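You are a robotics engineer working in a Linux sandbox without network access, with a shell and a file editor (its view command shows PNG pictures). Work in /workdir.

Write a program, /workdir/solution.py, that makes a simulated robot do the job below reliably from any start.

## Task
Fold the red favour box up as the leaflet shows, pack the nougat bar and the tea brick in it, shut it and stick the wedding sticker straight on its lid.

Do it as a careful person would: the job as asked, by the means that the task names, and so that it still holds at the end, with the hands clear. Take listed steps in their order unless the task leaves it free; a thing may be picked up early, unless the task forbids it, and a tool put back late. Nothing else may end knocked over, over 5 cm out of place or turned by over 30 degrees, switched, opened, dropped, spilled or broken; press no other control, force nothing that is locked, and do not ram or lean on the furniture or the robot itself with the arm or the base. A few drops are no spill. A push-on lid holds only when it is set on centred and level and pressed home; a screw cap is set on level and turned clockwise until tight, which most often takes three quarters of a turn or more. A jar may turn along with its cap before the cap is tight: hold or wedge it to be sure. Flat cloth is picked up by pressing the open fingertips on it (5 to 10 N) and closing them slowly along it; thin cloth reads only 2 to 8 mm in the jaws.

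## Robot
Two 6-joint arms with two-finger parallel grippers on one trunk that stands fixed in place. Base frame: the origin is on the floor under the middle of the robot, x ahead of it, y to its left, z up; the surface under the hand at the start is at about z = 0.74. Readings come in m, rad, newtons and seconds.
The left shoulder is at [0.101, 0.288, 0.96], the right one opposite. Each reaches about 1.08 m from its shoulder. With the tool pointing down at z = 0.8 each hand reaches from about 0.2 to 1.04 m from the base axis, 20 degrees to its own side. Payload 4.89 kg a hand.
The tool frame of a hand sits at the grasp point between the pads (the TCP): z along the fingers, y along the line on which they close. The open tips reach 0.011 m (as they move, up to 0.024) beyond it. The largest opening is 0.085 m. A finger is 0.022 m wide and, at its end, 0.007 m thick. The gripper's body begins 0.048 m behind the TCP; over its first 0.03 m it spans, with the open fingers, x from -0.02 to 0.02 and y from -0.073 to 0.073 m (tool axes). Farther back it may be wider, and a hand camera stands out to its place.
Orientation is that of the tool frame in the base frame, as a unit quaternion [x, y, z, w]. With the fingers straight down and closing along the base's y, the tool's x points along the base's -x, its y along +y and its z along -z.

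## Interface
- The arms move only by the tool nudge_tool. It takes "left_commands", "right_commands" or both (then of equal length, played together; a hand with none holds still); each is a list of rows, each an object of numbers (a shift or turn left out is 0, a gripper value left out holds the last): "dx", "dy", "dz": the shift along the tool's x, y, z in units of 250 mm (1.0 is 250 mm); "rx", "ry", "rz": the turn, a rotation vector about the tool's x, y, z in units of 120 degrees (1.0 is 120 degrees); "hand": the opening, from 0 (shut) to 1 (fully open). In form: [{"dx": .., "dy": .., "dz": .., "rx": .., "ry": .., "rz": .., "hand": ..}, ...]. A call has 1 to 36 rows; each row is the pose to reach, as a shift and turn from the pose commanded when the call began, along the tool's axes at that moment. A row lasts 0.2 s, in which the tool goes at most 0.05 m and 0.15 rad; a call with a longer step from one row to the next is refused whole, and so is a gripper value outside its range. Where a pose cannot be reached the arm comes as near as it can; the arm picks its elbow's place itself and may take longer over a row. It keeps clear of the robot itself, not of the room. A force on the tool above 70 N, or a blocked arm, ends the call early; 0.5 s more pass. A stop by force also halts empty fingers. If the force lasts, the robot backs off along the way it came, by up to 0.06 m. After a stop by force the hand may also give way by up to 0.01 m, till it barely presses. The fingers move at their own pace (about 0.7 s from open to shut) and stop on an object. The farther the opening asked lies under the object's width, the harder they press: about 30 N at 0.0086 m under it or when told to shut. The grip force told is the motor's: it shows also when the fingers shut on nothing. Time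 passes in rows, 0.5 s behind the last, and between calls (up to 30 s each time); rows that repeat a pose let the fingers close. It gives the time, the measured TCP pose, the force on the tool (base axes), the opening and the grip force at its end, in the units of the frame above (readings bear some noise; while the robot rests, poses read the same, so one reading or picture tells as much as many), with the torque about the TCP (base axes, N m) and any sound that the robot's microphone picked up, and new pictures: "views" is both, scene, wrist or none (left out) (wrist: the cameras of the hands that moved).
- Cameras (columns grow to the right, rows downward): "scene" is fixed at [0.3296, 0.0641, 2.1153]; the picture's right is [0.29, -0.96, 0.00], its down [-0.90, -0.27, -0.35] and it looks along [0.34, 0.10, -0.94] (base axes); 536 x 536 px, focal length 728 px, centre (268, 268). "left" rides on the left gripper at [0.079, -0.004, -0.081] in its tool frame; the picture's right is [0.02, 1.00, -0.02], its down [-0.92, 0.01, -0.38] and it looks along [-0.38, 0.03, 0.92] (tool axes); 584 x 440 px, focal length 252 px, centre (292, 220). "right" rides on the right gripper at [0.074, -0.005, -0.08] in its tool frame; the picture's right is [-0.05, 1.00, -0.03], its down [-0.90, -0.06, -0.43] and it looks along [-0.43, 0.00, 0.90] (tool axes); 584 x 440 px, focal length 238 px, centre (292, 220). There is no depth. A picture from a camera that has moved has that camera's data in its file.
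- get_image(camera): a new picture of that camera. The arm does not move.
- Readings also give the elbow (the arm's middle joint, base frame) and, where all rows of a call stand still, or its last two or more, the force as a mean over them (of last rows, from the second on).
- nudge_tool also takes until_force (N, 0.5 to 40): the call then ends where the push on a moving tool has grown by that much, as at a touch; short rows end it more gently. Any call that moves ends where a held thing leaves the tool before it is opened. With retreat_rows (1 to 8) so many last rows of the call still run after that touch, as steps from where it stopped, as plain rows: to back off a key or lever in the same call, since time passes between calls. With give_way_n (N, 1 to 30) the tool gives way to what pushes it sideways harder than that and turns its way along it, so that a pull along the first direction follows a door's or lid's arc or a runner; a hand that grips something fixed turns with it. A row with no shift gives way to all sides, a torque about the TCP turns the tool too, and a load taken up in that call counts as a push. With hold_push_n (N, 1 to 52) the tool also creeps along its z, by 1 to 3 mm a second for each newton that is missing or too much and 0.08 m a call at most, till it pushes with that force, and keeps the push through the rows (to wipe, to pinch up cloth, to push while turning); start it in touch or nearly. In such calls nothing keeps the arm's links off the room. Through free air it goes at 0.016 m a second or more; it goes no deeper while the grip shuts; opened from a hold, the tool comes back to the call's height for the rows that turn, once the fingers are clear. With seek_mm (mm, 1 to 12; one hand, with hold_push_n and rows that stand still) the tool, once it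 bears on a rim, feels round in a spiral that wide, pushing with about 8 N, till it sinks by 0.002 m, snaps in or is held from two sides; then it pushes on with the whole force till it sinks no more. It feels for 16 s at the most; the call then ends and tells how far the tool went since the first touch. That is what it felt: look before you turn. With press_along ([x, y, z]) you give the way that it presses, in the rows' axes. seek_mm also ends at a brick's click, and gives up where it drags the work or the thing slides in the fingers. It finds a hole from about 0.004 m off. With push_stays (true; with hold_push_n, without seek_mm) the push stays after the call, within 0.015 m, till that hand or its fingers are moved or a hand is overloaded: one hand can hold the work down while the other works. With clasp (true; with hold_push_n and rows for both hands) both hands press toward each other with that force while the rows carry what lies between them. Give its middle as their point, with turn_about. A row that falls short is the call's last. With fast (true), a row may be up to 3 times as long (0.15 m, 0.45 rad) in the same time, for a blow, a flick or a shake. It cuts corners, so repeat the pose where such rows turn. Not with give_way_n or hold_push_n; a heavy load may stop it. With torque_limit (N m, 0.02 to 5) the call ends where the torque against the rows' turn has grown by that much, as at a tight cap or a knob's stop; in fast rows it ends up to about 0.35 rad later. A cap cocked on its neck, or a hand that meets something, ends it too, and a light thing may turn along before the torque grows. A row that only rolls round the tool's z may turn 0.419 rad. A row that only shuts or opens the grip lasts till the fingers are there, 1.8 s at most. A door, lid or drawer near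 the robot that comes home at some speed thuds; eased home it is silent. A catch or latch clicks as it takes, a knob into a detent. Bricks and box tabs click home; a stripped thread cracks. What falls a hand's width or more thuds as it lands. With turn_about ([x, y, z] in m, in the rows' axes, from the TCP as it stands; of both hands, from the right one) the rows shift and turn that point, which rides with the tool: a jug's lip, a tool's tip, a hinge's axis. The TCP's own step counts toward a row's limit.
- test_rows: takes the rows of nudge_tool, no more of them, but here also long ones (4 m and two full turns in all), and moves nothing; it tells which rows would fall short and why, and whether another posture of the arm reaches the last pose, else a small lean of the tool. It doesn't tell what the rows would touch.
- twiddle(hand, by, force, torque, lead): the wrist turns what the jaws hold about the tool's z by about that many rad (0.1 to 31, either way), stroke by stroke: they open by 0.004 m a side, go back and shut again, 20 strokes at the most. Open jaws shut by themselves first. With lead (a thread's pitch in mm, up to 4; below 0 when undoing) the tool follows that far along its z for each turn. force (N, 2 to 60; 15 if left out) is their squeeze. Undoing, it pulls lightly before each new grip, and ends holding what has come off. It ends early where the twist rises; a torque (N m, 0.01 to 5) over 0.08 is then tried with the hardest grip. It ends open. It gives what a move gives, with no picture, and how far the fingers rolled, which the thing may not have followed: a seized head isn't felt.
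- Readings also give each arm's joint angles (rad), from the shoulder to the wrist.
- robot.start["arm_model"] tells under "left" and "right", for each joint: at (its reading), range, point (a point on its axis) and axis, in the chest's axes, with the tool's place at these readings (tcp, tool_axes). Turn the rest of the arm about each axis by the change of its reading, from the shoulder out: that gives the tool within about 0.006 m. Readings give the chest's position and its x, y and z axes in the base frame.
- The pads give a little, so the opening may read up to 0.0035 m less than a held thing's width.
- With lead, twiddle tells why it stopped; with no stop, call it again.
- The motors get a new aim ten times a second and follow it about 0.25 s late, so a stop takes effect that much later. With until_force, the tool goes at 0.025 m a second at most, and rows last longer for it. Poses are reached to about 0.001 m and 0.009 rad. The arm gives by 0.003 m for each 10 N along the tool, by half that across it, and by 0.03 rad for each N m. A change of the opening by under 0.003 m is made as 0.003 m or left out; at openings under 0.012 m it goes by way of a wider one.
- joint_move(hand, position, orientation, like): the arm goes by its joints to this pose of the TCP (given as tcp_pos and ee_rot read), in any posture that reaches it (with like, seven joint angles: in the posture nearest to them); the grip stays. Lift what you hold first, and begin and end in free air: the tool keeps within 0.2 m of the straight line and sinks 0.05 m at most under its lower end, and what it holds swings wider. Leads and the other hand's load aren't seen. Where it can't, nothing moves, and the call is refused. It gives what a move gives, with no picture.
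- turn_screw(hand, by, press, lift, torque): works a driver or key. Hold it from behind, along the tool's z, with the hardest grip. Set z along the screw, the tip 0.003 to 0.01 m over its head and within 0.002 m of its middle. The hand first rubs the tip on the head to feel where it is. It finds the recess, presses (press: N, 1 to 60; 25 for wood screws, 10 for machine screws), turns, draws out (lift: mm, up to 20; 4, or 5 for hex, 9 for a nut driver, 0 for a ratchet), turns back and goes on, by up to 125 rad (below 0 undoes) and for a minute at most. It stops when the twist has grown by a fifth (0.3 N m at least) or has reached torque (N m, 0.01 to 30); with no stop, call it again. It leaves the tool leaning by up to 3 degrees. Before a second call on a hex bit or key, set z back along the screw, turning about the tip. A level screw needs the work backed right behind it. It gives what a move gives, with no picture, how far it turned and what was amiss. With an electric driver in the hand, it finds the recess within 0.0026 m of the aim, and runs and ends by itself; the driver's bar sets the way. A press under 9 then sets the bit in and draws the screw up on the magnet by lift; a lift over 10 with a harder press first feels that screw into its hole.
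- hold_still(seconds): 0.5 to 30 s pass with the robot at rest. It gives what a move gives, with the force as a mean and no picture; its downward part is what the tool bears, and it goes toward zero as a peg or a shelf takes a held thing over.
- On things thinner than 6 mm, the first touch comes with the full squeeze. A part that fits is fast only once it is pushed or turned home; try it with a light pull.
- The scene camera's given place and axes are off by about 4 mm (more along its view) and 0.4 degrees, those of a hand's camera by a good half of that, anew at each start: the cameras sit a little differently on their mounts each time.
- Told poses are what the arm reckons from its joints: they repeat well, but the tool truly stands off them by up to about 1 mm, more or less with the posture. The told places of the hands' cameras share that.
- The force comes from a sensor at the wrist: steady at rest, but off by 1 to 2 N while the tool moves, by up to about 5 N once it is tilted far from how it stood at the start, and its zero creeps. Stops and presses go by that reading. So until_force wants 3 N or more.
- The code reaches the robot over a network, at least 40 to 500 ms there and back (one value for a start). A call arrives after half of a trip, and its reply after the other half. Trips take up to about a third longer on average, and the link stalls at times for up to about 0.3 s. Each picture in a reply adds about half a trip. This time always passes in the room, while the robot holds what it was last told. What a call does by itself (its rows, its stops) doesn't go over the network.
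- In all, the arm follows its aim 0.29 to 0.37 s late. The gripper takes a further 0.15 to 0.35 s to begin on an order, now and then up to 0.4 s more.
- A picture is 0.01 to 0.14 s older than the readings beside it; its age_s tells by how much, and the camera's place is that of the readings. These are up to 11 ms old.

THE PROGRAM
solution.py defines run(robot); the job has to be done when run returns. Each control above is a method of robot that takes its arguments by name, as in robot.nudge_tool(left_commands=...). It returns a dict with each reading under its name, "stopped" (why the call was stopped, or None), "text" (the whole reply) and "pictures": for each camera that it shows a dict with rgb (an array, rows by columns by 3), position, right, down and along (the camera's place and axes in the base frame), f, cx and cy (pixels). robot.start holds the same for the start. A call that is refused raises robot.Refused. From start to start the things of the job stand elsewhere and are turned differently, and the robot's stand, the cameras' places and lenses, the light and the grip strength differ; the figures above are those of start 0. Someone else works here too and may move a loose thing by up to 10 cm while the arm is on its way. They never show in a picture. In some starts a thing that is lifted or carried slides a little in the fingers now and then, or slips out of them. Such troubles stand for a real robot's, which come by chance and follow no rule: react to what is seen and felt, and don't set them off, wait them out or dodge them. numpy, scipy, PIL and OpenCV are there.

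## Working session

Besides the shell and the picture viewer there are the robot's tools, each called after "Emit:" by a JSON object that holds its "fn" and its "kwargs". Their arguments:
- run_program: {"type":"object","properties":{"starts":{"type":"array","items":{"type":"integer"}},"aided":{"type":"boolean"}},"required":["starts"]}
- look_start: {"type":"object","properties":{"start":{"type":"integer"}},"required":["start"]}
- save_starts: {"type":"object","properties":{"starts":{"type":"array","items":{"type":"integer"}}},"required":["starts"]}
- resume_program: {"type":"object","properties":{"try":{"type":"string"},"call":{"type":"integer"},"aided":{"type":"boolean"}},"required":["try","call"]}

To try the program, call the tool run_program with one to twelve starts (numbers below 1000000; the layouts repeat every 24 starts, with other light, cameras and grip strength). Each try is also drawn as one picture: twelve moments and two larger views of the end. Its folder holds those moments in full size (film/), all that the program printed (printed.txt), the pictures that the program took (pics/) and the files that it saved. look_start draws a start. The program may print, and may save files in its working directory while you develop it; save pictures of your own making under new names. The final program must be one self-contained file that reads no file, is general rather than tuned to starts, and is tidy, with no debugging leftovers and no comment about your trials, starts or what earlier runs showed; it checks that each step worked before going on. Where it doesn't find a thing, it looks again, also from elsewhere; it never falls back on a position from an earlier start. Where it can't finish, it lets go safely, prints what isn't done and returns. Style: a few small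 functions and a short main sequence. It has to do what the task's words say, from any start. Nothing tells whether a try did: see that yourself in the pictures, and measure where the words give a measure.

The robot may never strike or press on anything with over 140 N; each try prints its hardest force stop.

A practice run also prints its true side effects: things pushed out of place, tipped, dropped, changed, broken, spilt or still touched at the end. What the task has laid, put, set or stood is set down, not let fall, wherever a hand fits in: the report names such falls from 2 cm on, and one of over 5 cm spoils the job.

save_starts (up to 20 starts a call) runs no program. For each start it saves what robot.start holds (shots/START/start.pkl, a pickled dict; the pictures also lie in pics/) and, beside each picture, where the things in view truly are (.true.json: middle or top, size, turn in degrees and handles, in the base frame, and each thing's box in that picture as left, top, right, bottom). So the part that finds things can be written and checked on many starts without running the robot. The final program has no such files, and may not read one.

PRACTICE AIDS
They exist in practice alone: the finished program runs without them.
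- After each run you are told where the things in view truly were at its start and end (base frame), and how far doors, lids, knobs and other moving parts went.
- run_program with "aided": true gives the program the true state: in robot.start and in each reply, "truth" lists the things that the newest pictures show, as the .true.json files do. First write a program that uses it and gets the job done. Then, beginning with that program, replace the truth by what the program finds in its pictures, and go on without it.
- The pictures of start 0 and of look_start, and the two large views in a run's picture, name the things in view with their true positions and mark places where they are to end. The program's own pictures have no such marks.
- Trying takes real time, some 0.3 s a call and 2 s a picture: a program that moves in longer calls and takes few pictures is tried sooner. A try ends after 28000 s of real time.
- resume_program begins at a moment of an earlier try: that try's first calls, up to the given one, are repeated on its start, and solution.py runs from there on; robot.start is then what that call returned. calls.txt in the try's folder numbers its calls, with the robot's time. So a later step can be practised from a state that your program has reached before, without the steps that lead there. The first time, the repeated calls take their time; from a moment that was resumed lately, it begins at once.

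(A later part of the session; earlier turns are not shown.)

```bash
cd /workdir; cat src/b_box.py src/c_sight.py
```

```text
FRONT, BACK = -1, 1
SIDES = ENDS = (1, -1)
CARD = 3.0


def round_about(corners):
    """Points along the sides of a polygon, in order."""
    return np.linspace(corners, np.roll(corners, -1, 0), 6, endpoint=False, axis=1).reshape(-1, 3)


class Box(Frame):
    """The carton: where it lies, its length, width and height, and how far each flap is folded."""

    def __init__(self, origin, yaw, size, folds=()):
        super().__init__(origin, yaw)
        self.L, self.W, self.H = size
        self.folds = dict(folds)

    def placed(self, origin, yaw):
        return Box(origin, yaw, (self.L, self.W, self.H), self.folds)

    def flaps(self):
        """Each flap as it lies flat: name, parent, a point of its crease, outward, along, outline."""
        L, W, H = self.L, self.W, self.H

        def both(*half):
            return [*half, *[(out, -along) for out, along in half[::-1]]]

        wall, lid, tuck, ear, wing = L / 2 - 3, L / 2 - 11, L / 2 - 15.7, .45 * W + 1.4, H - 5
        yield 'floor', None, -W / 2 * X, X, Y, both((0, L / 2), (W, L / 2))
        yield ('wall', FRONT), 'floor', -W / 2 * X, -X, Y, both((0, wall), (H, wall), (H, 11), (H - 8, 8), (H - 11, 2))
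        yield ('wall', BACK), 'floor', W / 2 * X, X, Y, both((0, wall), (H + 1, wall))
        yield 'lid', ('wall', BACK), (W / 2 + H + 1) * X, X, Y, both((0, lid), (W - 3, lid))
        yield 'tuck', 'lid', (1.5 * W + H - 2) * X, X, Y, both((0, tuck), (H - 27, tuck), (H - 13, tuck - 6), (H - 7, tuck - 20))
        for side in SIDES:
            out = side * Y
            for end in ENDS:
                yield (('ear', end, side), ('wall', end), end * W / 2 * X + (L / 2 - 3.5) * out, out, end * X,
                       [(0, 3.5), (ear, 3.5), (ear, H - 17), (25, H - 3), (0, H - 3)])
            yield ('outer', side), 'floor', L / 2 * out, out, X, both((0, W / 2 + 1), (H, W / 2 + 1))
            yield ('rim', side), ('outer', side), (L / 2 + H) * out, out, X, both((0, W / 2 - 3), (6.9, W / 2 - 3))
            yield ('inner', side), ('rim', side), (L / 2 + H + 6.9) * out, out, X, both((0, W / 2 - 3), (H - 1.9, W / 2 - 5.5))
            yield (('wing', side), 'lid', (W / 2 + H + 1) * X + lid * out, out, X,
                   np.array([(0, .01), (.26, .05), (.52, .165), (.75, .3), (.92, .43), (1, .57), (1, .72), (0, .88)]) * (wing, W - 3))

    def panels(self):
        """Each flap as it now stands: a point of its crease, its axes (outward, along, inner face), its outline."""
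        moves, panels = {None: (np.eye(3), CARD / 2 * Z)}, {}
        for name, parent, crease, outward, along, outline in self.flaps():
            turn, shift = moves[parent]
            place, turn = turn @ crease + shift, turn @ rot(np.cross(outward, Z), self.folds.get(name, 0))
            moves[name] = turn, place - turn @ crease
            panels[name] = place, np.array([outward, along, Z]) @ turn.T, np.array(outline, float)
        return panels

    def faces(self):
        """The card's red faces and its bare cut edges, each as (corners, outward normal, whether it is red)."""
        panels, faces = self.panels(), []
        places, lines = zip(*[(place, axes[1]) for place, axes, _ in panels.values()])
        for place, axes, outline in panels.values():
            ring, lift = place + outline @ axes[:2], axes[2] * CARD / 2
            faces += [(ring + lift, lift, True), (ring - lift, -lift, True)]
            on_crease = np.linalg.norm(np.cross(ring[:, None] - places, lines), axis=2) < 1
            after = np.roll(ring, -1, 0)
            normals = np.cross(after - ring, np.cross(ring, after).sum(0))
            for a, b, normal, crease in zip(ring, after, normals, (on_crease & np.roll(on_crease, -1, 0)).any(1)):
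                faces.append((np.array([a + lift, b + lift, b - lift, a - lift]), normal, crease))
        return faces


class Block(Frame):
    """A bar or the sticker: a block round its origin."""

    def __init__(self, origin, yaw, size):
        super().__init__(origin, yaw)
        self.size = np.array(size, float)

    def faces(self):
        square = np.array([(1, 1, 1), (-1, 1, 1), (-1, -1, 1), (1, -1, 1)]) / 2
        return [(sign * np.roll(square, k, 1) * self.size, sign * np.roll(Z, k), True) for k in range(3) for sign in (1, -1)]

    def outline(self):
        """Points all round its top, in the base frame."""
        return round_about(self.world(self.faces()[0][0]))


RED = .55
BAR, BAR_ON_EDGE, STICKER, FEEDER = (140, 42, 20), (140, 20, 42), (76, 60, .4), (118, 120, 75)


class View:
    """A picture with its camera's place. The error of that place (a turn and a shift) is learnt from the blank."""

    def __init__(self, picture, error, hands=()):
        rgb = picture['rgb'].astype(np.float32)
        self.place, self.axes = np.array(picture['position']) * 1000, np.array([picture[k] for k in ('right', 'down', 'along')])
        self.f, self.centre, self.error = picture['f'], np.array([picture['cx'], picture['cy']]) - .5, error
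        self.logs = np.log(rgb + 8)
        r, g, b = self.logs.transpose(2, 0, 1)
        self.colour = np.dstack([r - g, b - g, g / 4])
        self.redness, self.paint, self.light = r - g, rgb[..., 0] - 1.2 * rgb[..., 1], rgb[..., 1]
        self.tint = np.maximum(np.log((rgb[..., 0] + 1) / (rgb[..., 1] + 1)), -.2)
        self.lit, self.hidden = np.clip(rgb.max(2) / 20 - .5, 0, 1), np.zeros(g.shape, np.uint8)
        for part in (part for hand in hands for part in hand.parts()):
            part = part[self.depth(part) > 12]
            if len(part) > 2:
                cv2.fillConvexPoly(self.hidden, cv2.convexHull(np.int32(self.pixels(part))), 1)
        self.red = np.float32((self.redness > RED) - .5) * (1 - self.hidden)

    def depth(self, points):
        return (points - self.place) @ self.axes[2]

    def pixels(self, points):
        a, b, c = np.radians(self.error[:3])
        seen = (points - self.place) @ (self.axes.T @ [[1, c, -b], [-c, 1, a], [b, -a, 1]]) + self.error[3:]
        return self.centre + self.f * seen[..., :2] / np.maximum(seen[..., 2:], 1)

    def rays(self, pixels):
        return (pixels - self.centre) / self.f @ self.axes[:2] + self.axes[2]

    def point(self, pixel, height):
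        """The point at this height that shows at this pixel."""
        aim = np.array(pixel, float)
        for _ in range(3):
            ray = self.rays(aim)
            point = self.place + ray * (height - self.place[2]) / ray[2]
            aim += pixel - self.pixels(point)
        return point

    def from_above(self, image, frame, half, cell):
        """The image laid on the frame's plane: rows along x, columns along y."""
        x, y = np.meshgrid(*[np.arange(-(h // cell), h // cell + 1) * cell for h in half], indexing='ij')
        return sample(image, self.pixels(frame.world(np.dstack([x, y, 0 * x]))))

    def shown(self, shape):
        """The shape's faces that are turned to the camera: index of the first corner, corners, normal, colour."""
        first, axes = 0, shape.axes
        for corners, normal, painted in shape.faces():
            corners, normal = shape.origin + corners @ axes.T, axes @ normal
            if (corners[0] - self.place) @ normal < 0 and self.depth(corners).min() > 12:
                yield first, corners, normal, painted
            first += len(corners)

    def silhouette(self, shape, margin=0):
        covered = np.pad(0 * self.red, margin)
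        for corners, _, _ in shape.faces():
            ring = round_about(shape.world(corners))
            if (self.depth(ring) > 12).any():
                cv2.fillPoly(covered, [np.int32(self.pixels(ring[self.depth(ring) > 12]) + margin + .5)], 1)
        return covered

    def edges(self, shape, step=5):
        """Points at which the shape's colour should end: two corners, the share between them, the way out."""
        faces, ends, shares, outs, at = list(self.shown(shape)), [], [], [], []
        for first, corners, _, _ in (face for face in faces if face[3]):
            ring = self.pixels(corners)
            turn = np.sign(cv2.contourArea(np.float32(ring), True))
            for i, j in zip(range(len(ring)), np.roll(range(len(ring)), -1)):
                run = ring[j] - ring[i]
                count = int(min(np.linalg.norm(corners[j] - corners[i]) / step, np.linalg.norm(run) / 2))
                for share in (np.arange(count) + .5) / max(count, 1):
                    ends.append((first + i, first + j))
                    shares.append(share)
                    at.append(ring[i] + share * run)
                    outs.append(turn * unit([run[1], -run[0]]))
        ends, shares, outs, at = np.int32(ends).reshape(-1, 2), np.array(shares), np.reshape(outs, (-1, 2)), np.reshape(at, (-1, 2))
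        if not len(at):
            return ends, shares, outs
        probes = np.stack([at - 1.5 * outs, at + 1.5 * outs])
        rays, nearest, colour = self.rays(probes), np.full(probes.shape[:2], np.inf), np.zeros(probes.shape[:2], bool)
        for _, corners, normal, painted in faces:
            depth = (corners[0] - self.place) @ normal / np.minimum(rays @ normal, -1e-9)
            hit = inside(probes, self.pixels(corners)) & (depth < nearest)
            nearest[hit], colour[hit] = depth[hit], painted
        keep = colour[0] & ~colour[1] & (sample(1 - self.hidden, probes, cv2.BORDER_CONSTANT) > 0).all(0)
        return ends[keep], shares[keep], outs[keep]

    def profiles(self, image, at, outs, reach):
        """The image across each edge point, from inside to outside, in half pixels."""
        across = at[:, None] + outs[:, None] * np.arange(-reach, reach + .25, .5)[:, None]
        return sum(sample(image, across + k * outs[:, None, ::-1] * [1, -1]) for k in (-1.5, 0, 1.5)) / 3


def sample(image, pixels, border=cv2.BORDER_REPLICATE):
    return cv2.remap(image, np.float32(pixels), None, cv2.INTER_LINEAR, borderMode=border)


def inside(points, ring):
    (x, y), a, b = np.moveaxis(points[..., None, :], -1, 0), ring.T, np.roll(ring, 1, 0).T
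    crossing = ((a[1] > y) != (b[1] > y)) & (x < a[0] + (y - a[1]) * (b[0] - a[0]) / (b[1] - a[1] + 1e-9))
    return crossing.sum(-1) % 2 == 1


def red_edge(profile):
    """How sharp the step out of red card is along a profile, and how surely it is one."""
    paint, redness = profile('paint'), profile('redness')
    return paint[:, 2:-6] - paint[:, 6:-2], np.clip((redness[:, :-8] - redness[:, 8:] - .1) / .3, 0, 1)


def white_edge(profile):
    light = profile('light')
    return light[:, 2:-6] - light[:, 6:-2], np.clip(np.log((light[:, :-8] + 8) / (light[:, 8:] + 8)) / .4 - .5, 0, 1)


def any_edge(profile):
    colour = profile('colour')
    sharp, broad = (np.linalg.norm(d, axis=2) for d in (colour[:, 2:-6] - colour[:, 6:-2], colour[:, :-8] - colour[:, 8:]))
    return sharp, np.clip((broad - .04) / .08, 0, 1)


def corners_of(shape):
    return shape.world(np.concatenate([face[0] for face in shape.faces()]))


def along_edges(corners, ends, shares):
    return corners[ends[:, 0]] + (corners[ends[:, 1]] - corners[ends[:, 0]]) * shares[:, None]


def measure(view, shape, corners, kind, within):
    """Seeks each edge of the shape within so many mm; gives the points, where they show, and how surely."""
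    ends, shares, outs = view.edges(shape)
    if not len(ends):
        return ends, shares, outs, shares, shares
    points = along_edges(corners, ends, shares)
    at, reach = view.pixels(points), np.clip(within * view.f / view.depth(points), 1.5, 40)
    most = np.ceil(reach.max())
    sharp, sure = kind(lambda name: view.profiles(getattr(view, name), at, outs, most + 2))
    offsets = np.arange(-most, most + .25, .5)
    strength = np.maximum(sharp, 0) * sure
    best = (np.sqrt(strength) * np.maximum(1 - (offsets / (reach[:, None] + .5)) ** 4, 0)).argmax(1)
    weights = strength ** 2 * (abs(offsets - offsets[best, None]) <= 1) + 1e-9
    found = (at * outs).sum(1) + (weights * offsets).sum(1) / weights.sum(1)
    return ends, shares, outs, found, sure[np.arange(len(best)), best]


def support(views, shape, kind, within=1.5):
    """How many of the shape's edge points show where they should, and how many should show."""
    corners = corners_of(shape)
    sure = np.concatenate([measure(view, shape, corners, kind, within)[4] for view in views])
    return sure.sum(), len(sure)


def fit(views, shape, kind, unknowns, ranges=(12, 7, 4, 2.5)):
    """Moves the unknowns, each (holder, key, spread), till the shape's edges lie on those in the pictures."""
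    def misses(corners):
        return np.concatenate([found - (view.pixels(along_edges(corners, ends, shares)) * outs).sum(1)
                               for view, (ends, shares, outs, found, _) in zip(views, seen)])

    spreads, moved = np.array([spread for _, _, spread in unknowns], float), np.zeros(len(unknowns))
    for within in ranges:
        corners = corners_of(shape)
        seen = [measure(view, shape, corners, kind, within) for view in views]
        miss, sure, slopes = misses(corners), np.concatenate([s[4] for s in seen]), []
        for holder, key, _ in unknowns:
            holder[key] += .01
            slopes.append((miss - misses(corners_of(shape))) / .01)
            holder[key] -= .01
        slopes, step = np.array(slopes), 0 * moved
        for scale in np.geomspace(within, .7, 10):
            weighted = slopes * sure / (1 + ((miss - step @ slopes) / scale) ** 2) ** 2 / 6
            step = np.linalg.solve(weighted @ slopes.T + np.diag(spreads ** -2), weighted @ miss - moved / spreads ** 2)
        moved += step
        for (holder, key, _), change in zip(unknowns, step):
            holder[key] += change


def placing(shape, spread=10):
    return [(shape.origin, 0, spread), (shape.origin, 1, spread), (vars(shape), 'yaw', spread / 2)]


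def seek_box(view, box):
    """A copy of the box, put where its shape covers the most red."""
    def match(yaw):
        shape = view.silhouette(box.placed(box.origin, yaw), 100)
        x, y, w, h = cv2.boundingRect(np.uint8(shape))
        _, most, _, where = cv2.minMaxLoc(cv2.matchTemplate(np.pad(view.red, 100), shape[y:y + h, x:x + w], cv2.TM_CCORR))
        return most, yaw, np.subtract(where, (x, y))

    _, yaw, shift = max(map(match, box.yaw + np.arange(-40, 41, 5)))
    return box.placed(view.point(view.pixels(box.origin) + shift, box.origin[2]), yaw)


def settle(views, box, flaps, swings):
    """Fits the box's place and flaps to the views, and tells how well they then agree."""
    def agreement(folds=()):
        box.folds.update(folds)
        seen, due = support(views, box, red_edge)
        return seen - .3 * due + sum((view.red * view.silhouette(box)).sum() for view in views) / 40

    def folds(spread):
        return [(box.folds, flap, spread if flap in flaps else 3) for flap in box.folds]

    if len(swings):
        fit(views, box, red_edge, placing(box, 6) + folds(.01), (10, 5))
        first, expected = flaps[0], box.folds[flaps[0]]
        box.folds[first] = expected + max(swings, key=lambda swing: agreement({first: expected + swing}) - abs(swing) / 20)
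    fit(views, box, red_edge, placing(box, 6) + folds(10), (5, 4, 2.5) if len(swings) else (12, 7, 4, 2.5))
    return agreement()


def find_blank(view, table):
    box = Box((750, 0, table), 0, (190, 113, 63))
    count, labels, stats, middles = cv2.connectedComponentsWithStats(np.uint8(cv2.blur(view.redness, (5, 5)) > RED))
    if count < 2:
        return None
    largest = 1 + stats[1:, cv2.CC_STAT_AREA].argmax()
    middle, best = view.point(middles[largest], table), (0,)
    shape = np.zeros((151, 151), np.float32)
    for corners, _, _ in box.faces():
        cv2.fillPoly(shape, [np.int32(corners[:, 1::-1] / 4 + 75.5)], 1)
    for yaw in range(-90, 90, 3):
        frame = Frame(middle, yaw)
        red = np.float32(view.from_above(view.redness, frame, (460, 460), 4) > RED)
        _, most, _, (column, row) = cv2.minMaxLoc(cv2.matchTemplate(red, shape, cv2.TM_CCORR) / shape.sum())
        best = max(best, (most, yaw, frame.world([4 * row - 160, 4 * column - 160, 0])))
    if best[0] < .7:
        return None
    _, box.yaw, box.origin = best
    fit([view], box, red_edge, placing(box) + [(vars(box), key, 8) for key in 'LWH'], (20, 12, 7, 4))
    return box


def find_table_edge(view, box):
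    """A frame on the table's front edge, x into the table: the longest straight line at which its tint ends."""
    def step(yaw):
        frame = Frame(box.origin, yaw)
        colour = view.from_above(view.colour, frame, (300, 420), 2)[:135]
        inner, outer = colour[4:], colour[:-4]
        sharp = np.minimum(np.linalg.norm(inner - outer, axis=2), .2) * (inner[..., 2] > outer[..., 2])
        steps = (sharp * np.exp(-np.linalg.norm(inner[..., :2] - tint, axis=2) / .4) * (outer[..., 0] < RED)).mean(1)
        steps = np.convolve(steps, [1, 2, 1], 'same')
        return steps.max(), yaw, frame.world((2 * steps.argmax() - 296) * X)

    ground = view.from_above(view.colour, Frame(box.world(150 * X), box.yaw), (150, 330), 6)
    tint = np.median(ground[ground[..., 0] < RED], axis=0)[:2]
    _, yaw, place = max(map(step, span(-45, 45, .5)))
    return Frame(place, yaw)


def bare_table(colour):
    """Marks the large smooth patches of the table's tint in a picture taken from above."""
    colour = cv2.GaussianBlur(colour, (0, 0), 1)
    smooth = np.linalg.norm(cv2.morphologyEx(colour, cv2.MORPH_GRADIENT, np.ones((3, 3))), axis=2) < .06
    tint = np.median(colour[smooth & (colour[..., 2] >= np.median(colour[smooth, 2]))], axis=0)
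    plain = smooth & (np.linalg.norm((colour - tint)[..., :2], axis=2) < .13)
    _, labels, stats, _ = cv2.connectedComponentsWithStats(np.uint8(plain), connectivity=4)
    return np.float32((stats[:, cv2.CC_STAT_AREA] > 150)[labels] & plain)


def bar_likeness(colour, long, wide):
    """How much each cell looks like the middle of a bar that lies along the columns, with bare table round it."""
    bare = np.maximum(bare_table(colour), cv2.blur(colour[..., 0], (3, 3)) > .7)
    covered, near, far = (cv2.boxFilter(bare, -1, (2 * (wide + k) + 1, 2 * (long + k) + 1), normalize=False) for k in (-1, 5, 8))
    free = (far - near) / (12 * (long + wide + 14))
    colour = np.dstack([colour, .15 * cv2.dilate(bare, np.ones((3, 3)))])
    side, end, whole = (cv2.blur(colour, window) for window in ((3, long), (2 * wide - 1, 3), (2 * wide - 1, long)))
    steps, fits = [], covered < .4 * long * wide
    for a in (1, -1):
        inner = np.roll(whole, a * long // 2, 0)
        fits &= (inner[..., 0] < .7) & (inner[..., 2] > 1)
        steps.append(np.linalg.norm(np.roll(end, a * (long - 2), 0) - np.roll(end, a * (long + 3), 0), axis=2))
        for b in (1, -1):
            rim, outer = (np.roll(side, (a * long // 2, b * k), (0, 1)) for k in (wide - 2, wide + 3))
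            steps.append(np.minimum(np.linalg.norm(rim - outer, axis=2), np.linalg.norm(inner - outer, axis=2)))
    return np.sqrt(np.min(steps, 0) * np.mean(steps, 0)) * fits * free ** 2


def seek_bars(view, middle, half, cell=3):
    """The bars about this point of the ground, the plainest first."""
    found = []
    for size, odds in ((BAR, 1), (BAR_ON_EDGE, .6)):
        for yaw in range(-150, 30, 5):
            frame = Frame(middle + size[2] * Z, yaw)
            score = odds * bar_likeness(view.from_above(view.colour, frame, (half, half), cell), *[round(k / 2 / cell) for k in size[:2]])
            while score.max() > .125:
                _, most, _, (column, row) = cv2.minMaxLoc(score)
                place = frame.world([cell * (row - half // cell), cell * (column - half // cell), -size[2] / 2])
                found.append((most, Block(place, yaw, size)))
                cv2.circle(score, (column, row), 12, 0, -1)
    bars = []
    for _, bar in sorted(found, key=lambda entry: -entry[0]):
        if all((abs(other.local(bar.origin))[:2] > (90, 35)).any() for other in bars):
            bars.append(bar)
    return bars


def seek_sticker(view, middle, half):
    """The bright sticker on the dark top of its feeder, about this point of the table: (score, sticker)."""
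    pattern = np.full((57, 53), .6, np.float32)
    pattern[13:52, 6:47], pattern[5:30, 16:37] = 0, 1

    def match(yaw):
        frame = Frame(middle + FEEDER[2] * Z, yaw)
        light = np.log(np.maximum(view.from_above(view.light, frame, (half, half), 3), 70))
        _, most, _, (column, row) = cv2.minMaxLoc(cv2.matchTemplate(light, pattern, cv2.TM_CCOEFF_NORMED))
        return most, Block(frame.world([3 * (row + 17 - half // 3), 3 * (column + 26 - half // 3), 0]), yaw, STICKER)

    return max(map(match, range(-90, 90, 5)), key=lambda entry: entry[0])


def seek_patch(view, evidence, pattern, about, half, turn):
    """Where the pattern, a mm to a cell, gathers the most evidence near a frame: (mean evidence, frame)."""
    def match(yaw):
        frame = Frame(about.origin, yaw)
        sums = cv2.matchTemplate(view.from_above(np.float32(evidence), frame, half, 1), np.float32(pattern), cv2.TM_CCORR)
        _, most, _, (column, row) = cv2.minMaxLoc(sums)
        x, y = np.array([row, column]) - np.subtract(sums.shape, 1) / 2
        return most / pattern.clip(0).sum(), Frame(frame.world([x, y, 0]), yaw)

    return max(map(match, about.yaw + span(-turn, turn, 1.5)), key=lambda entry: entry[0])


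def seek_outline(view, block):
    """A copy of the block, put where the outline of its top shows; None if it does not show near its place."""
    long, wide, high = block.size
    pattern = np.pad(np.pad(np.pad(np.zeros((int(long) - 2, int(wide) - 2)), 1, constant_values=1), 6), 1, constant_values=-.7)
    sharp = np.linalg.norm(cv2.morphologyEx(cv2.GaussianBlur(view.logs, (0, 0), .8), cv2.MORPH_GRADIENT, np.ones((3, 3))), axis=2)
    score, top = seek_patch(view, np.tanh(sharp / .4) * (1 - view.hidden), pattern, Frame(block.world(high / 2 * Z), block.yaw),
                            (long / 2 + 80, wide / 2 + 62), 36)
    if score > .25 and np.hypot(*block.local(top.origin)[:2]) < 22 and abs(top.yaw - block.yaw) < 13:
        return Block(top.world(-high / 2 * Z), top.yaw, block.size)


class Job:
    """The robot's hands, and what its cameras have found."""

    def __init__(self, robot):
        self.robot, readings = robot, dict(robot.start)
        self.hand = {side: Hand(robot, side, readings) for side in SIDES}
        self.errors = {camera: np.zeros(6) for camera in ('scene', 'left', 'right')}
        self.box, self.edge, self.tints = None, None, {}

    def view(self, camera):
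        picture = self.robot.get_image(camera=camera)['pictures'][camera]
        return View(picture, self.errors[camera], self.hand.values())

    def outlooks(self, side):
        """The scene as it shows now; then, with that hand elsewhere, the scene and what the hand sees."""
        yield self.view('scene')
        hand, back = self.hand[side], (self.hand[side].tip(WORLD), self.hand[side].axes(WORLD))
        for x, y in ((420, 480), (700, 480), (720, 250)):
            hand.move(WORLD, ((*back[0][:2], 1030),), ((x, side * y, 1030), tool(0, -15), 85), STILL)
            views = self.view('scene'), self.view(hand.name)
            hand.move(WORLD, ((*back[0][:2], 1030), back[1]), back)
            yield from views

    def find(self, what, side, seek):
        for view in self.outlooks(side):
            found = seek(view)
            if found:
                return found
        raise Trouble(f'{what} is not to be seen')

    def park(self):
        for side, hand in self.hand.items():
            hand.move(WORLD, ((400, side * 400, 960), tool(), 85))

    def examine(self, box):
        """Gives close views of the blank from both hands, and the table's height as felt through the card."""
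        views = []
        for side, hand in self.hand.items():
            for pose in (((0, side * 130, 150), tool(0, -10)), ((10, side * 90, 90), tool(-90 * side, -15))):
                hand.move(box, pose, STILL, STILL)
                views.append(self.view(hand.name))
            hand.move(box, ((-60, side * 200, 130), tool(0, -5)))
        hand = max(self.hand.values(), key=lambda hand: hand.slack(box, Z, tool()))
        hand.move(box, (70 * Z, tool(), 0), (25 * Z,))
        check(hand.touch(box, -45 * Z, 4), 'the table is not under the hand')
        hand.push(box, -Z, 4, *[STILL] * 4, push_stays=True)
        table = hand.tip(WORLD)[2] - CARD
        hand.move(box, (100 * Z,))
        return views, table

    def survey(self):
        """Finds the blank, and learns its size and the cameras' errors while it lies still."""
        def blank():
            self.park()
            return self.find('the box', LEFT, lambda view: find_blank(view, 740))

        box = blank()
        for _ in range(4):
            views, table = self.examine(box)
            before, box = box, blank()
            if np.linalg.norm(box.origin - before.origin) < 2 and abs(box.yaw - before.yaw) < .7:
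                break
        scene = self.view('scene')
        box.origin = scene.point(scene.pixels(box.origin), table)
        cameras = [(error, k, (.4, .4, .4, 4, 4, 8)[k] * (1 if name == 'scene' else .6))
                   for name, error in self.errors.items() for k in range(6)]
        unknowns = placing(box, 30) + [(vars(box), key, 8) for key in 'LWH'] + cameras
        fit([scene, *views], box, red_edge, unknowns, (30, 20, 12, 7, 4, 2.5))
        self.box, self.edge = box, find_table_edge(scene, box)

    def look(self, *flaps, swings=()):
        """Finds how the box now lies and how these flaps stand; the first may be off by any of the swings."""
        views = [self.view(camera) for camera in self.errors]
        boxes = [self.box, seek_box(views[0], self.box)]
        if np.linalg.norm(boxes[1].origin - self.box.origin) < 6 and abs(boxes[1].yaw - self.box.yaw) < 6:
            del boxes[1]
        vars(self.box).update(vars(max(boxes, key=lambda box: settle(views, box, flaps, swings))))

    def angle(self, flap, expected, least, most=180):
        self.box.folds[flap] = expected
        self.look(flap, swings=span(least - expected, min(most - expected, 24), 4))
        self.box.folds[flap] = min(self.box.folds[flap], most)
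        return self.box.folds[flap]

    def loose_bars(self, count):
        """So many bars on the table, the pink one first."""
        def seek(view):
            bars = [bar for bar in seek_bars(view, self.edge.world([250, 200, 0]), 540)
                    if 0 < self.edge.local(bar.origin)[0] < 500 and not self.in_box(bar)][:count]
            return len(bars) == count and sorted(bars, key=lambda bar: -view.from_above(view.redness, bar, (50, 9), 3).mean())

        return self.find('a bar', LEFT, seek)

    def in_box(self, bar):
        return (abs(self.box.local(bar.origin))[:2] < (self.box.W / 2, self.box.L / 2)).all()

    def bar_near(self, bar):
        """The bar as the left hand sees it from close by; None if it is no longer there."""
        view = self.view('left')
        bar = seek_outline(view, bar)
        if bar:
            tints, lit = (view.from_above(image, bar, (64, 15), 2) for image in (view.tint, view.lit))
            tint = np.median(tints[lit >= np.median(lit)])
            self.tints[tint > .12] = tint
        return bar

    def packed_bars(self):
        """The middles of the tops of the bars that the left hand sees in the box, the hindmost first."""
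        view, box = self.view('left'), self.box
        opening = Block(box.world(box.H * Z), box.yaw, (box.W - 8, box.L - 20, 1))
        weight, middle = view.silhouette(opening) * view.lit * (1 - view.hidden), Frame(box.world((CARD + BAR[2]) * Z), box.yaw - 90)
        found = [seek_patch(view, weight * np.maximum(1 - ((view.tint - tint) / .3) ** 2, -.5), np.ones(BAR[:2]), middle,
                            (box.L / 2 + 6, box.W / 2 + 6), 30) for tint in self.tints.values()]
        return sorted((box.local(top.origin) for score, top in found if score > .1), key=lambda place: -place[0])

    def sticker(self):
        def seek(view):
            score, sticker = seek_sticker(view, self.edge.world([250, -250, 0]), 480)
            return score > .55 and sticker

        return self.find('the sticker', RIGHT, seek)

    def sticker_near(self, sticker):
        """The sticker as the right hand sees it from close by; None if it is no longer there."""
        view = self.view('right')
        sticker = seek_outline(view, sticker)
        if sticker:
            fit([view], sticker, white_edge, placing(sticker, 6), (4, 2, 2))
        return sticker

    def stuck_sticker(self, spot):
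        """The sticker as the left hand sees it on the lid; None if it is not there."""
        view, box = self.view('left'), self.box
        lid = view.silhouette(Block(box.world(box.H * Z), box.yaw, (box.W, box.L, 1))) * view.lit * (1 - view.hidden)
        score, top = seek_patch(view, lid * np.sign(.5 - view.tint), np.ones(STICKER[:2]), spot, (70, 110), 45)
        if score > .1:
            sticker = Block(top.origin, top.yaw, STICKER)
            fit([view], sticker, white_edge, placing(sticker, 6), (4, 2, 2))
            return sticker

    def on_feeder(self, sticker):
        score, seen = seek_sticker(self.view('scene'), sticker.origin - FEEDER[2] * Z, 130)
        return score > .55 and np.linalg.norm(seen.origin - sticker.origin) < 10 and abs(seen.yaw - sticker.yaw) < 8
```

```bash
cd /workdir; cat src/e_pack.py; cat dev/spy.py; cat mkd.sh lgs.sh reg.sh; cat dev/x.py
```

```text
def round_the_lid(job, bar, height):
    """The way between the left end of the box and a bar."""
    box = job.box
    (x, y, _), clear = box.local(bar.origin), box.L / 2 + 125
    return [((-35, clear, height),), ((min(x, 170), max(y, clear), height),)]


def drag(hand, frame, depth, to, axes=None):
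    """Comes down on a bar's top and draws it along."""
    if hand.touch(frame, -depth * Z):
        hand.push(frame, -Z, 5, *[STILL] * 3, push_stays=True)
        hand.push(frame, -Z, 5, ((*to[:2], hand.tip(frame)[2]), axes), STILL, step=3)
    hand.shift(frame, 15 * Z)


def way_out(job, bar, others):
    """The shift that brings the bar to where the hand can stand upright over it; nil if it lies well."""
    box, hand = job.box, job.hand[LEFT]
    carton = Block(box.world(35 * X), box.yaw, (box.W + 75, box.L, 1))

    def cost(shift):
        halfway, moved = (Frame(bar.origin + part * shift, bar.yaw) for part in (.5, 1))
        return (crowding(halfway, [carton, *others], [(-75, 75, 26)]) + crowding(moved, [carton], [(-45, 45, 80)])
                + crowding(moved, [carton, *others], [(-75, 75, 26), (-30, 30, 55)]) * 2
                + max(20 - hand.slack(moved, Z, tool()), 0) / 2 + max(45 - job.edge.local(moved.origin)[0], 0)
                + np.linalg.norm(shift) / 20 + 10 * shift.any())

    return min((rot(Z, turn) @ X * far for far in span(0, 260, 20) for turn in span(0, 345, 15)), key=cost)


def pick_bar(job, bar, *others):
    """Takes the bar across its middle; not if it has been moved, or has first to be drawn nearer."""
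    hand, shift = job.hand[LEFT], way_out(job, bar, others)
    if shift.any():
        top = bar.origin + bar.size[2] / 2 * Z
        hand.move(WORLD, (top + 70 * Z, tool(job.box.yaw - 90), 0), (top + 15 * Z,))
        drag(hand, WORLD, 24, top + shift)
        return False
    hand.move(bar, (80 * Z, tool(), 85), (50 * Z,), STILL)
    bar = job.bar_near(bar)
    if not bar:
        return False
    hand.move(bar, ((bar.size[2] / 2 + 15) * Z, tool(), bar.size[1] + 18))
    if hand.touch(bar, -27 * Z, 5):
        return False
    hand.move(bar, (None, None, bar.size[1] - 4), *[STILL] * 5)
    hand.shift(bar, 32 * Z, step=10)
    return holds_bar(hand)


def holds_bar(hand):
    return hand.width > hand.gap + 1.3


def set_bar_down(job, x, lean):
    """Carries the bar low to the box's end, over its wall, and lowers it until it meets something."""
    box, hand = job.box, job.hand[LEFT]
    near, far = round_the_lid(job, Frame(hand.tip(WORLD)), hand.tip(box)[2])
    high = hand.tip(box)[2] + box.H - 10
    hand.move(box, far, (*near, tool(-90)), step=20)
    job.rep('carried', 'l', [1])
    hand.move(box, ((-30, box.L / 2 + 100, high),), ((-30, 0, high), tool(-90, lean)), step=20)
    job.rep('over', 'l', [1])
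    if holds_bar(hand):
        hand.move(box, ((x, 0, high - 12),), step=10)
        hand.touch(box, -(box.H + 15) * Z, 7)
        job.rep('down', 'l', [1])
        hand.move(box, (hand.tip(box) + Z, None, hand.width + 7), *[STILL] * 4)
        hand.move(box, ((x + 20 * sin(lean), 0, max(50, hand.tip(box)[2])),), ((-25, 0, high),), step=10)


def look_into_box(job):
    job.hand[LEFT].move(job.box, ((-25, -15, job.box.H + 25), tool(-90, 0, 15), 0), STILL, STILL)
    return job.packed_bars()


def slide_bar(job, middle, x):
    """Draws a packed bar to this place across the box, and to the middle along it."""
    box, hand = job.box, job.hand[LEFT]
    place = middle - 10 * X
    hand.move(box, ((min(place[0], 0), place[1], box.H + 15), tool(-90, -place[0] / 2)))
    hand.move(box, (place + 22 * Z,), step=5, until_force=5)
    drag(hand, box, 30, (x - 10, 0), tool(-90, 5 - x / 2))
    hand.move(box, ((-20, 0, box.H + 20),), step=15)


def pack(job):
    """The first bar is laid in the middle and slid to the back wall; the second is laid in front of it."""
    box, hand, packed = job.box, job.hand[LEFT], []
    job.look()
    hold_rim(job, RIGHT, 15)
    for _ in range(20):
        astray = [place for place in packed if abs(place[1]) > box.L / 2 - 82]
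        if len(packed) == 1 and packed[0][0] < box.W / 2 - 29:
            slide_bar(job, packed[0], box.W / 2 - 18)
        elif astray:
            slide_bar(job, astray[0], astray[0][0])
        elif len(packed) < 2:
            stand_by(job, LEFT)
            bars = job.loose_bars(2 - len(packed))
            hand.move(box, *round_the_lid(job, bars[0], 125))
            if not pick_bar(job, *bars):
                let_go(hand, box, 125)
                hand.move(box, *round_the_lid(job, Frame(hand.tip(WORLD)), 125)[::-1])
                continue
            set_bar_down(job, *((box.W / 2 - 68, 9 - (box.W - 107) / 2) if packed else (0, 0)))
        else:
            stand_by(job, LEFT)
            return leave_box(job, RIGHT)
        packed = look_into_box(job)
    raise Trouble('the bars are not both in the box')


def peel_sticker(job):
    """Pinches the end that overhangs the feeder and peels the rest off upward."""
    box, hand = job.box, job.hand[RIGHT]
    for _ in range(5):
        hand.move(box, ((-150, -230, 150), tool(0, -25), 85))
        sticker = job.sticker()
        hand.move(sticker, ((-50, 0, 70), tool(45, -25)), ((-10, 0, 50), tool(90, -25)), STILL)
        sticker = job.sticker_near(sticker)
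        if not sticker:
            continue
        hand.move(sticker, ((-55, 0, 16), tool(90, -58), 30))
        if hand.move(sticker, ((-50, 0, 7),), ((-25, 0, 7),), step=5, until_force=6):
            hand.move(sticker, ((-60, 0, 7),), ((-60, 0, 70),), step=10)
            continue
        hand.move(sticker, (None, None, 0), *[STILL] * 6)
        job.rep('pinched', 'r', [-1])
        hand.move(sticker, ((-17, 0, 22), tool(90, -52)), ((-10, 0, 41),), step=2, turn=3)
        hand.move(sticker, ((-15, 0, 75),), step=5)
        job.rep('peeled', 'r', [-1])
        hand.move(box, ((-60, -box.L / 2 - 70, box.H + 86), tool(90, -60)), step=15)
        job.rep('borne', 'rs', [-1])
        if not job.on_feeder(sticker):
            return
    raise Trouble('the sticker does not come off its feeder')


def lay_sticker(job, spot):
    """Sets the sticker's far edge on the lid and lays it down; the other hand keeps it there."""
    hand, other = job.hand[RIGHT], job.hand[LEFT]
    hand.move(spot, ((-15, 0, 85), tool(90, -66)), step=15)
    job.rep('aloft', 'rsl', [-1])
    hand.move(spot, ((-11, 0, 55),), *[((38 - 62.5 * cos(a), 0, 62.5 * sin(a)),) for a in span(38, 9, 4)], step=5)
    other.move(spot, ((28, 40, 50), tool(-90, 0, 15), 0))
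    bear_on(other, spot, 28 * X, None, 0, 12)
    hand.move(spot, (hand.tip(spot) + [2, 0, 4], None, 12), STILL, STILL, STILL)
    hand.shift(spot, -33 * X, step=1.5)
    hand.shift(spot, [-20, -120, 90])
    other.shift(spot, 15 * Z)


def stick_on(job):
    """Puts the sticker where the leaflet shows it, and presses it on all over."""
    box, hand = job.box, job.hand[LEFT]
    peel_sticker(job)
    job.look()
    spot = Frame(box.world([0, -20, box.H + 1]), box.yaw)
    lay_sticker(job, spot)
    for x in (28, 9, -9, -28):
        for y in (-15, 15):
            hand.move(spot, ((x, y, 8), tool(-90)), ((x, y, 2),))
            hand.push(spot, -Z, 12, *[STILL] * 8)
            hand.shift(spot, 12 * Z)
    hand.move(spot, ((0, -45, 50), tool(-90), 85), STILL, STILL)
    job.look('lid')
    sticker = job.stuck_sticker(spot)
    check(sticker, 'the sticker is not on the lid')
    check(abs(sticker.yaw - box.yaw) < 5, 'the sticker is not straight')


def main(robot):
    job = Job(robot)
    job.survey()
    fold_box(job)
    pack(job)
    shut_lid(job)
    stick_on(job)
    job.park()


import pickle, sys, copy, time
np.set_printoptions(precision=1, suppress=True, linewidth=200)
def log(*a, to='log.txt'):
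    with open(to, 'a') as f: f.write(' '.join(map(str, a)) + '\n')
NAMES = {'front wall': ('wall', -1), 'back wall': ('wall', 1), 'lid': 'lid', 'tuck flap': 'tuck'}
SHORT = {('wall', -1): 'F', ('wall', 1): 'B', 'lid': 'lid', 'tuck': 'tuck'}
for _n, _s in (('left', 1), ('right', -1)):
    for _k, _f, _a in (('front ear', ('ear', -1), 'fe'), ('back ear', ('ear', 1), 'be'), ('outer wall', ('outer',), 'o'), ('wall top', ('rim',), 't'), ('inner wall', ('inner',), 'i'), ('lid wing', ('wing',), 'w')):
        NAMES[f'{_n} {_k}'] = (*_f, _s); SHORT[(*_f, _s)] = _n[0].upper() + _a
def caller(skip=()):
    f = sys._getframe(2)
    while f.f_code.co_name in ('f', 'nudge', 'move', 'shift', 'touch', 'push', 'press', 'grip', 'wait', 'view', 'look', 'angle', '<listcomp>', *skip): f = f.f_back
    return f'{f.f_code.co_name}:{f.f_lineno}'
class Spy:
    def __init__(s, robot):
        s.r = robot; s.start = robot.start; s.Refused = robot.Refused; s.n = 0; s.T = {}; s.note(robot.start); s.job = None
    def note(s, o):
        for k in o.get('truth') or []: s.T[k['name'].replace('red favour box ', '')] = dict(k, n=s.n)
    def __getattr__(s, name):
        def f(**kw):
            s.n += 1
            o = getattr(s.r, name)(**kw)
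            if o.get('pictures'): s.note(o); s.pic = list(o['pictures'].values())[0]
            st = o.get('stopped') or ''; who = caller()
            if st and TOUCHED not in st and (LOST not in st or 'bar' in who or 'stick' in who): log(f'  #{s.n} {who} stopped:', st[:110])
            for l in o.get('text', '').split('\n'):
                if any(w in l.lower() for w in ('heard', 'short', 'crack')): log(f'  #{s.n} {who}', l[:160])
            if name == 'nudge_tool' and s.job.box:
                h = s.job.hand[1 if 'left_commands' in kw else -1]; h.readings.update(o); B = s.job.box
                log(f'#{s.n} {who}', "%s:%.0f,%.0f,%.1f f%.0f,%.0f,%.0f g%.1f" % (h.name[0], *h.tip(B), *h.force(B), h.width), 'T' * (TOUCHED in st) + 'L' * (LOST in st), to='trace.txt')
            return o
        return f
PlainJob = Job
class Job(PlainJob):
    FIX = False; TOL = 6
    def __init__(s, robot):
        super().__init__(Spy(robot)); s.robot.job = s; s.kept = []; s.was = {}; s.trueH = None
    def view(s, camera):
        v = super().view(camera); p = s.robot.pic
        s.kept.append(dict({k: p[k] for k in p if k != 'rgb'}, camera=camera, png=cv2.imencode('.png', p['rgb'])[1], hidden=cv2.imencode('.png', v.hidden)[1]))
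        return v
    def state(s): return copy.deepcopy(dict(box=vars(s.box) if s.box else None, errors=s.errors, tints=s.tints, edge=vars(s.edge) if s.edge else None, n=s.robot.n))
    def resume(s, *paths):
        tip = s.hand[1].tip(WORLD) + s.hand[-1].tip(WORLD)
        s.restore(min(('/workdir/runs/' + p for p in paths), key=lambda p: np.linalg.norm(sum(h[0] for h in pickle.load(open(p, 'rb'))['hands'].values()) - tip)))
    def restore(s, path):
        d = pickle.load(open(path, 'rb'))['after']; s.box = Box(Z, 0, Z); vars(s.box).update(d['box']); s.errors = d['errors']; s.tints = d.get('tints', {}); s.edge = Frame(**d['edge']); s.robot.n = d['n']
        s.hand[1].wait(.5)
        for h in s.hand.values(): h.gap = h.width if h.width > 4 else 0
    def fresh(s, n0): return {k: v for k, v in s.robot.T.items() if v['n'] > n0}
    def record(s, name, fn, *args, **kw):
        s.kept = []; before = s.state(); out = None
        try: out = fn(*args, **kw)
        finally:
            T = s.fresh(before['n'])
            pickle.dump(dict(before=before, after=s.state(), args=[vars(a) if isinstance(a, Frame) else a for a in args], kw=kw, pics=s.kept, T=T, allT=s.robot.T,
                             hands={d: (h.tip(WORLD), h.axes(WORLD), h.width) for d, h in s.hand.items()}), open(f'{s.robot.n:04d}_{name}.pkl', 'wb'))
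        return out, T
    def true_pose(s, T):
        b = T['red favour box']; yaw = (b['yaw'] + 180) % 180 - 90
        if 'left outer wall' in T and 'right outer wall' in T:
            d = np.subtract(T['left outer wall']['pivot'], T['right outer wall']['pivot']); yaw = np.degrees(np.arctan2(-d[0], d[1]))
        return np.array(b['centre']) * 1000 - 1.5 * Z, yaw, b['tilt']
    def changes(s, T, flaps=()):
        now = {NAMES[k]: v['now'] for k, v in T.items() if k in NAMES}
        out = [f'{SHORT[k]}={v:.0f}' for k, v in now.items() if k not in flaps and abs(v - s.was.get(k, 0)) > s.TOL]
        s.was.update({k: v for k, v in now.items() if k in flaps or abs(v - s.was.get(k, 0)) > s.TOL})
        return now, ' '.join(sorted(out))
    def survey(s):
        _, T = s.record('survey', super().survey); B = s.box
        if T:
            o, yaw, _ = s.true_pose(T); P = lambda k: np.array(T[k]['pivot']) * 1000
            H = np.mean([np.linalg.norm(P(a + ' wall top') - P(a + ' outer wall')) for a in ('left', 'right') if a + ' wall top' in T and a + ' outer wall' in T])
            log('survey err', B.origin - o, f'{B.yaw - yaw:.1f}', 'LWH', np.array([B.L, B.W, B.H]), np.array([B.L, B.W, B.H]) - [*np.array(T['red favour box']['size'][:2]) * 1000, H])
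        else: log('survey', B.origin, f'{B.yaw:.1f}', np.array([B.L, B.W, B.H]))
    def look(s, *flaps, **kw):
        B = s.box; was = Frame(B.origin, B.yaw)
        out, T = s.record('look', super().look, *flaps, **kw); now, ch = s.changes(T, flaps); t = []
        d = was.local(B.origin)
        if np.hypot(*d[:2]) > 2.5 or abs(B.yaw - was.yaw) > 1.2: t.append('mv %.0f,%.0f/%.0f' % (*d[:2], B.yaw - was.yaw))
        if 'red favour box' in T:
            o, yaw, tilt = s.true_pose(T); e = -B.local(o); bad = np.hypot(*e[:2]) > 3 or abs(B.yaw - yaw) > 1.6
            if np.hypot(*e[:2]) > 1.5 or abs(B.yaw - yaw) > .9: t.append('err %.1f,%.1f/%.1f' % (*e[:2], B.yaw - yaw) + '!!' * int(bad))
            if tilt or e[2] < -1.6: t.append(f'tilt{tilt}/z{-e[2]:.0f}')
            if bad and s.FIX: B.origin[:2], B.yaw = o[:2], yaw
        for k in flaps:
            bad = k in now and abs(B.folds[k] - now[k]) > 7
            t.append(f'{SHORT[k]}={B.folds[k]:.0f}' + (f'({now[k]:.0f})' if k in now else '') + '!!' * int(bad))
            if bad and s.FIX: B.folds[k] = now[k]
        if t or ch: log(f'#{s.robot.n}', caller().split(':')[0], *t, '|' * bool(ch), ch)
        return out
    def rep(s, tag, cams='', hands=()):
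        n0 = s.robot.n; B = s.box
        if s.robot.T: s.record('rep', lambda tag: [s.view({'s': 'scene', 'l': 'left', 'r': 'right'}[c]) for c in cams], tag)
        T = s.fresh(n0); t = []
        if 'red favour box' in T:
            o, yaw, tilt = s.true_pose(T); e = B.local(o)
            if np.linalg.norm(e) > 2.5 or abs(yaw - B.yaw) > 1.2: t.append('box %.0f,%.0f,%.0f/%.0f/%d' % (*e, yaw - B.yaw, tilt))
        for k in ('nougat bar', 'tea brick', 'wedding sticker'):
            if k in T and np.linalg.norm(np.array(T[k]['centre']) * 1000 - s.hand[hands[0]].tip(WORLD)) < 110 and tag not in ('pressed', 'shut', 'held'):
                t.append('%s %.0f,%.0f,%.0f/%.0f/%d' % (k[0], *B.local(np.array(T[k]['centre']) * 1000), (T[k]['yaw'] - B.yaw) % 180 - 90, T[k]['tilt']))
        log(f' #{s.robot.n}', tag, *["%.0f,%.0f,%.0f f%.0f,%.0f,%.0f g%.0f" % (*h.tip(B), *h.force(B), h.width) for h in (s.hand[d] for d in hands)], *t, s.changes(T)[1])
    def compare(s, what, found, T, names, add=0):
        for f in found:
            c = [(np.linalg.norm(np.array(T[k]['centre']) * 1000 - f.origin), k) for k in names if k in T] if f else []
            if not c: log(f'#{s.robot.n}', what, f and f.origin.round()); continue
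            k = min(c)[1]; e = -f.local(np.array(T[k]['centre']) * 1000); a = (f.yaw - T[k]['yaw'] - add + 90) % 180 - 90
            if np.linalg.norm(e) > (4 if 'near' in what else 10) or abs(a) > (1.5 if 'near' in what else 7): log(f'#{s.robot.n}', what, k[:3], 'err', e, f'{a:.1f}')
    def loose_bars(s, *a):
        out, T = s.record('bars', super().loose_bars, *a); s.compare('bars', out, T, ('nougat bar', 'tea brick')); return out
    def bar_near(s, *a):
        out, T = s.record('barnear', super().bar_near, *a); s.compare('bar near', [out], T, ('nougat bar', 'tea brick')); return out
    def packed_bars(s):
        out, T = s.record('packed', super().packed_bars)
        log(f'#{s.robot.n} in box', *['%.0f,%.0f' % tuple(b[:2]) for b in out], '|', *['%s %.0f,%.0f,%.0f' % (k[0], *p) for k in ('nougat bar', 'tea brick') if k in T for p in [s.box.local(np.array(T[k]['centre']) * 1000)] if np.hypot(*p[:2]) < 120])
        return out
    def stuck_sticker(s, *a):
        out, T = s.record('stuck', super().stuck_sticker, *a); B = s.box; k = T.get('wedding sticker')
        log(f'#{s.robot.n} stuck', out and '%.0f,%.0f/%.1f' % (*B.local(out.origin)[:2], out.yaw - B.yaw), k and '(%.0f,%.0f/%.0f/%d)' % (*B.local(np.array(k['centre']) * 1000)[:2], (k['yaw'] - B.yaw) % 180 - 90, k['tilt']) or ''); return out
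    def sticker(s):
        out, T = s.record('sticker', super().sticker); s.compare('sticker', [out], T, ('wedding sticker',), 90); return out
    def sticker_near(s, *a):
        out, T = s.record('stnear', super().sticker_near, *a); s.compare('sticker near', [out], T, ('wedding sticker',), 90); return out
def run(robot):
    t0 = time.time()
    try:
        main(robot); log('DONE', round(time.time() - t0))
    except Exception as e:
        import traceback
        log('EXC', repr(e), [f'{f.name}:{f.lineno}' for f in traceback.extract_tb(e.__traceback__)][2:])
#!/bin/bash
# development build: the sources plus the spy
cd /workdir; cat src/[a-e]_*.py dev/spy.py "$@" > solution.py; python3 -m py_compile solution.py
#!/bin/bash
n=${1:-$(basename $(/workdir/last.sh) | cut -d_ -f1)}; for d in /workdir/runs/${n}_*; do /workdir/lg.sh $d; done
#!/bin/bash
export OMP_NUM_THREADS=1 OPENBLAS_NUM_THREADS=1; /workdir/off.sh src/c_sight.py dev/tr.py dev/tl.py dev/sh.py dev/reg.py


def main(robot):
    job = Job(robot); job.resume('060_start26/0211_rep.pkl', '060_start41/0223_rep.pkl', '060_start42/0218_rep.pkl'); job.TOL = 1.5
    box = job.box; side = LEFT if ('outer', LEFT) in box.folds else RIGHT; hand = job.hand[side]
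    rep = lambda t: job.rep(t + ' %.1f/%.0f' % (hand.width, hand.read('grasp_force')), 's' + hand.name[0], [side])
    rep('start')
    if hand.width > 14:
        hand.move(box, ((3, side * (box.L / 2 - 3.5), 19), None, 0), *[STILL] * 5, step=1); rep('hard')
    hand.move(box, ((box.W / 2 - 26, hand.tip(box)[1] + .15 * hand.force(box)[1], box.H - 34), tool(0, -40), 15), step=3, turn=4)
    hand.push(box, -Z, 50, *[STILL] * 15, push_stays=True); rep('loose')
    for gap in (6, 0):
        hand.grip(20); hand.shift(box, 5 * Z)
        hand.grip(gap); rep('clamp')
        hand.push(box, -Z, 50, *[STILL] * 15, push_stays=True); rep('palm')
        if hand.clicks >= 2: break
    hand.grip(24)
    hand.push(box, -Z, 50, *[STILL] * 15, push_stays=True); rep('open')
    hand.grip(36); rep('off')
    hand.shift(box, 60 * Z - 30 * X); rep('up')
```

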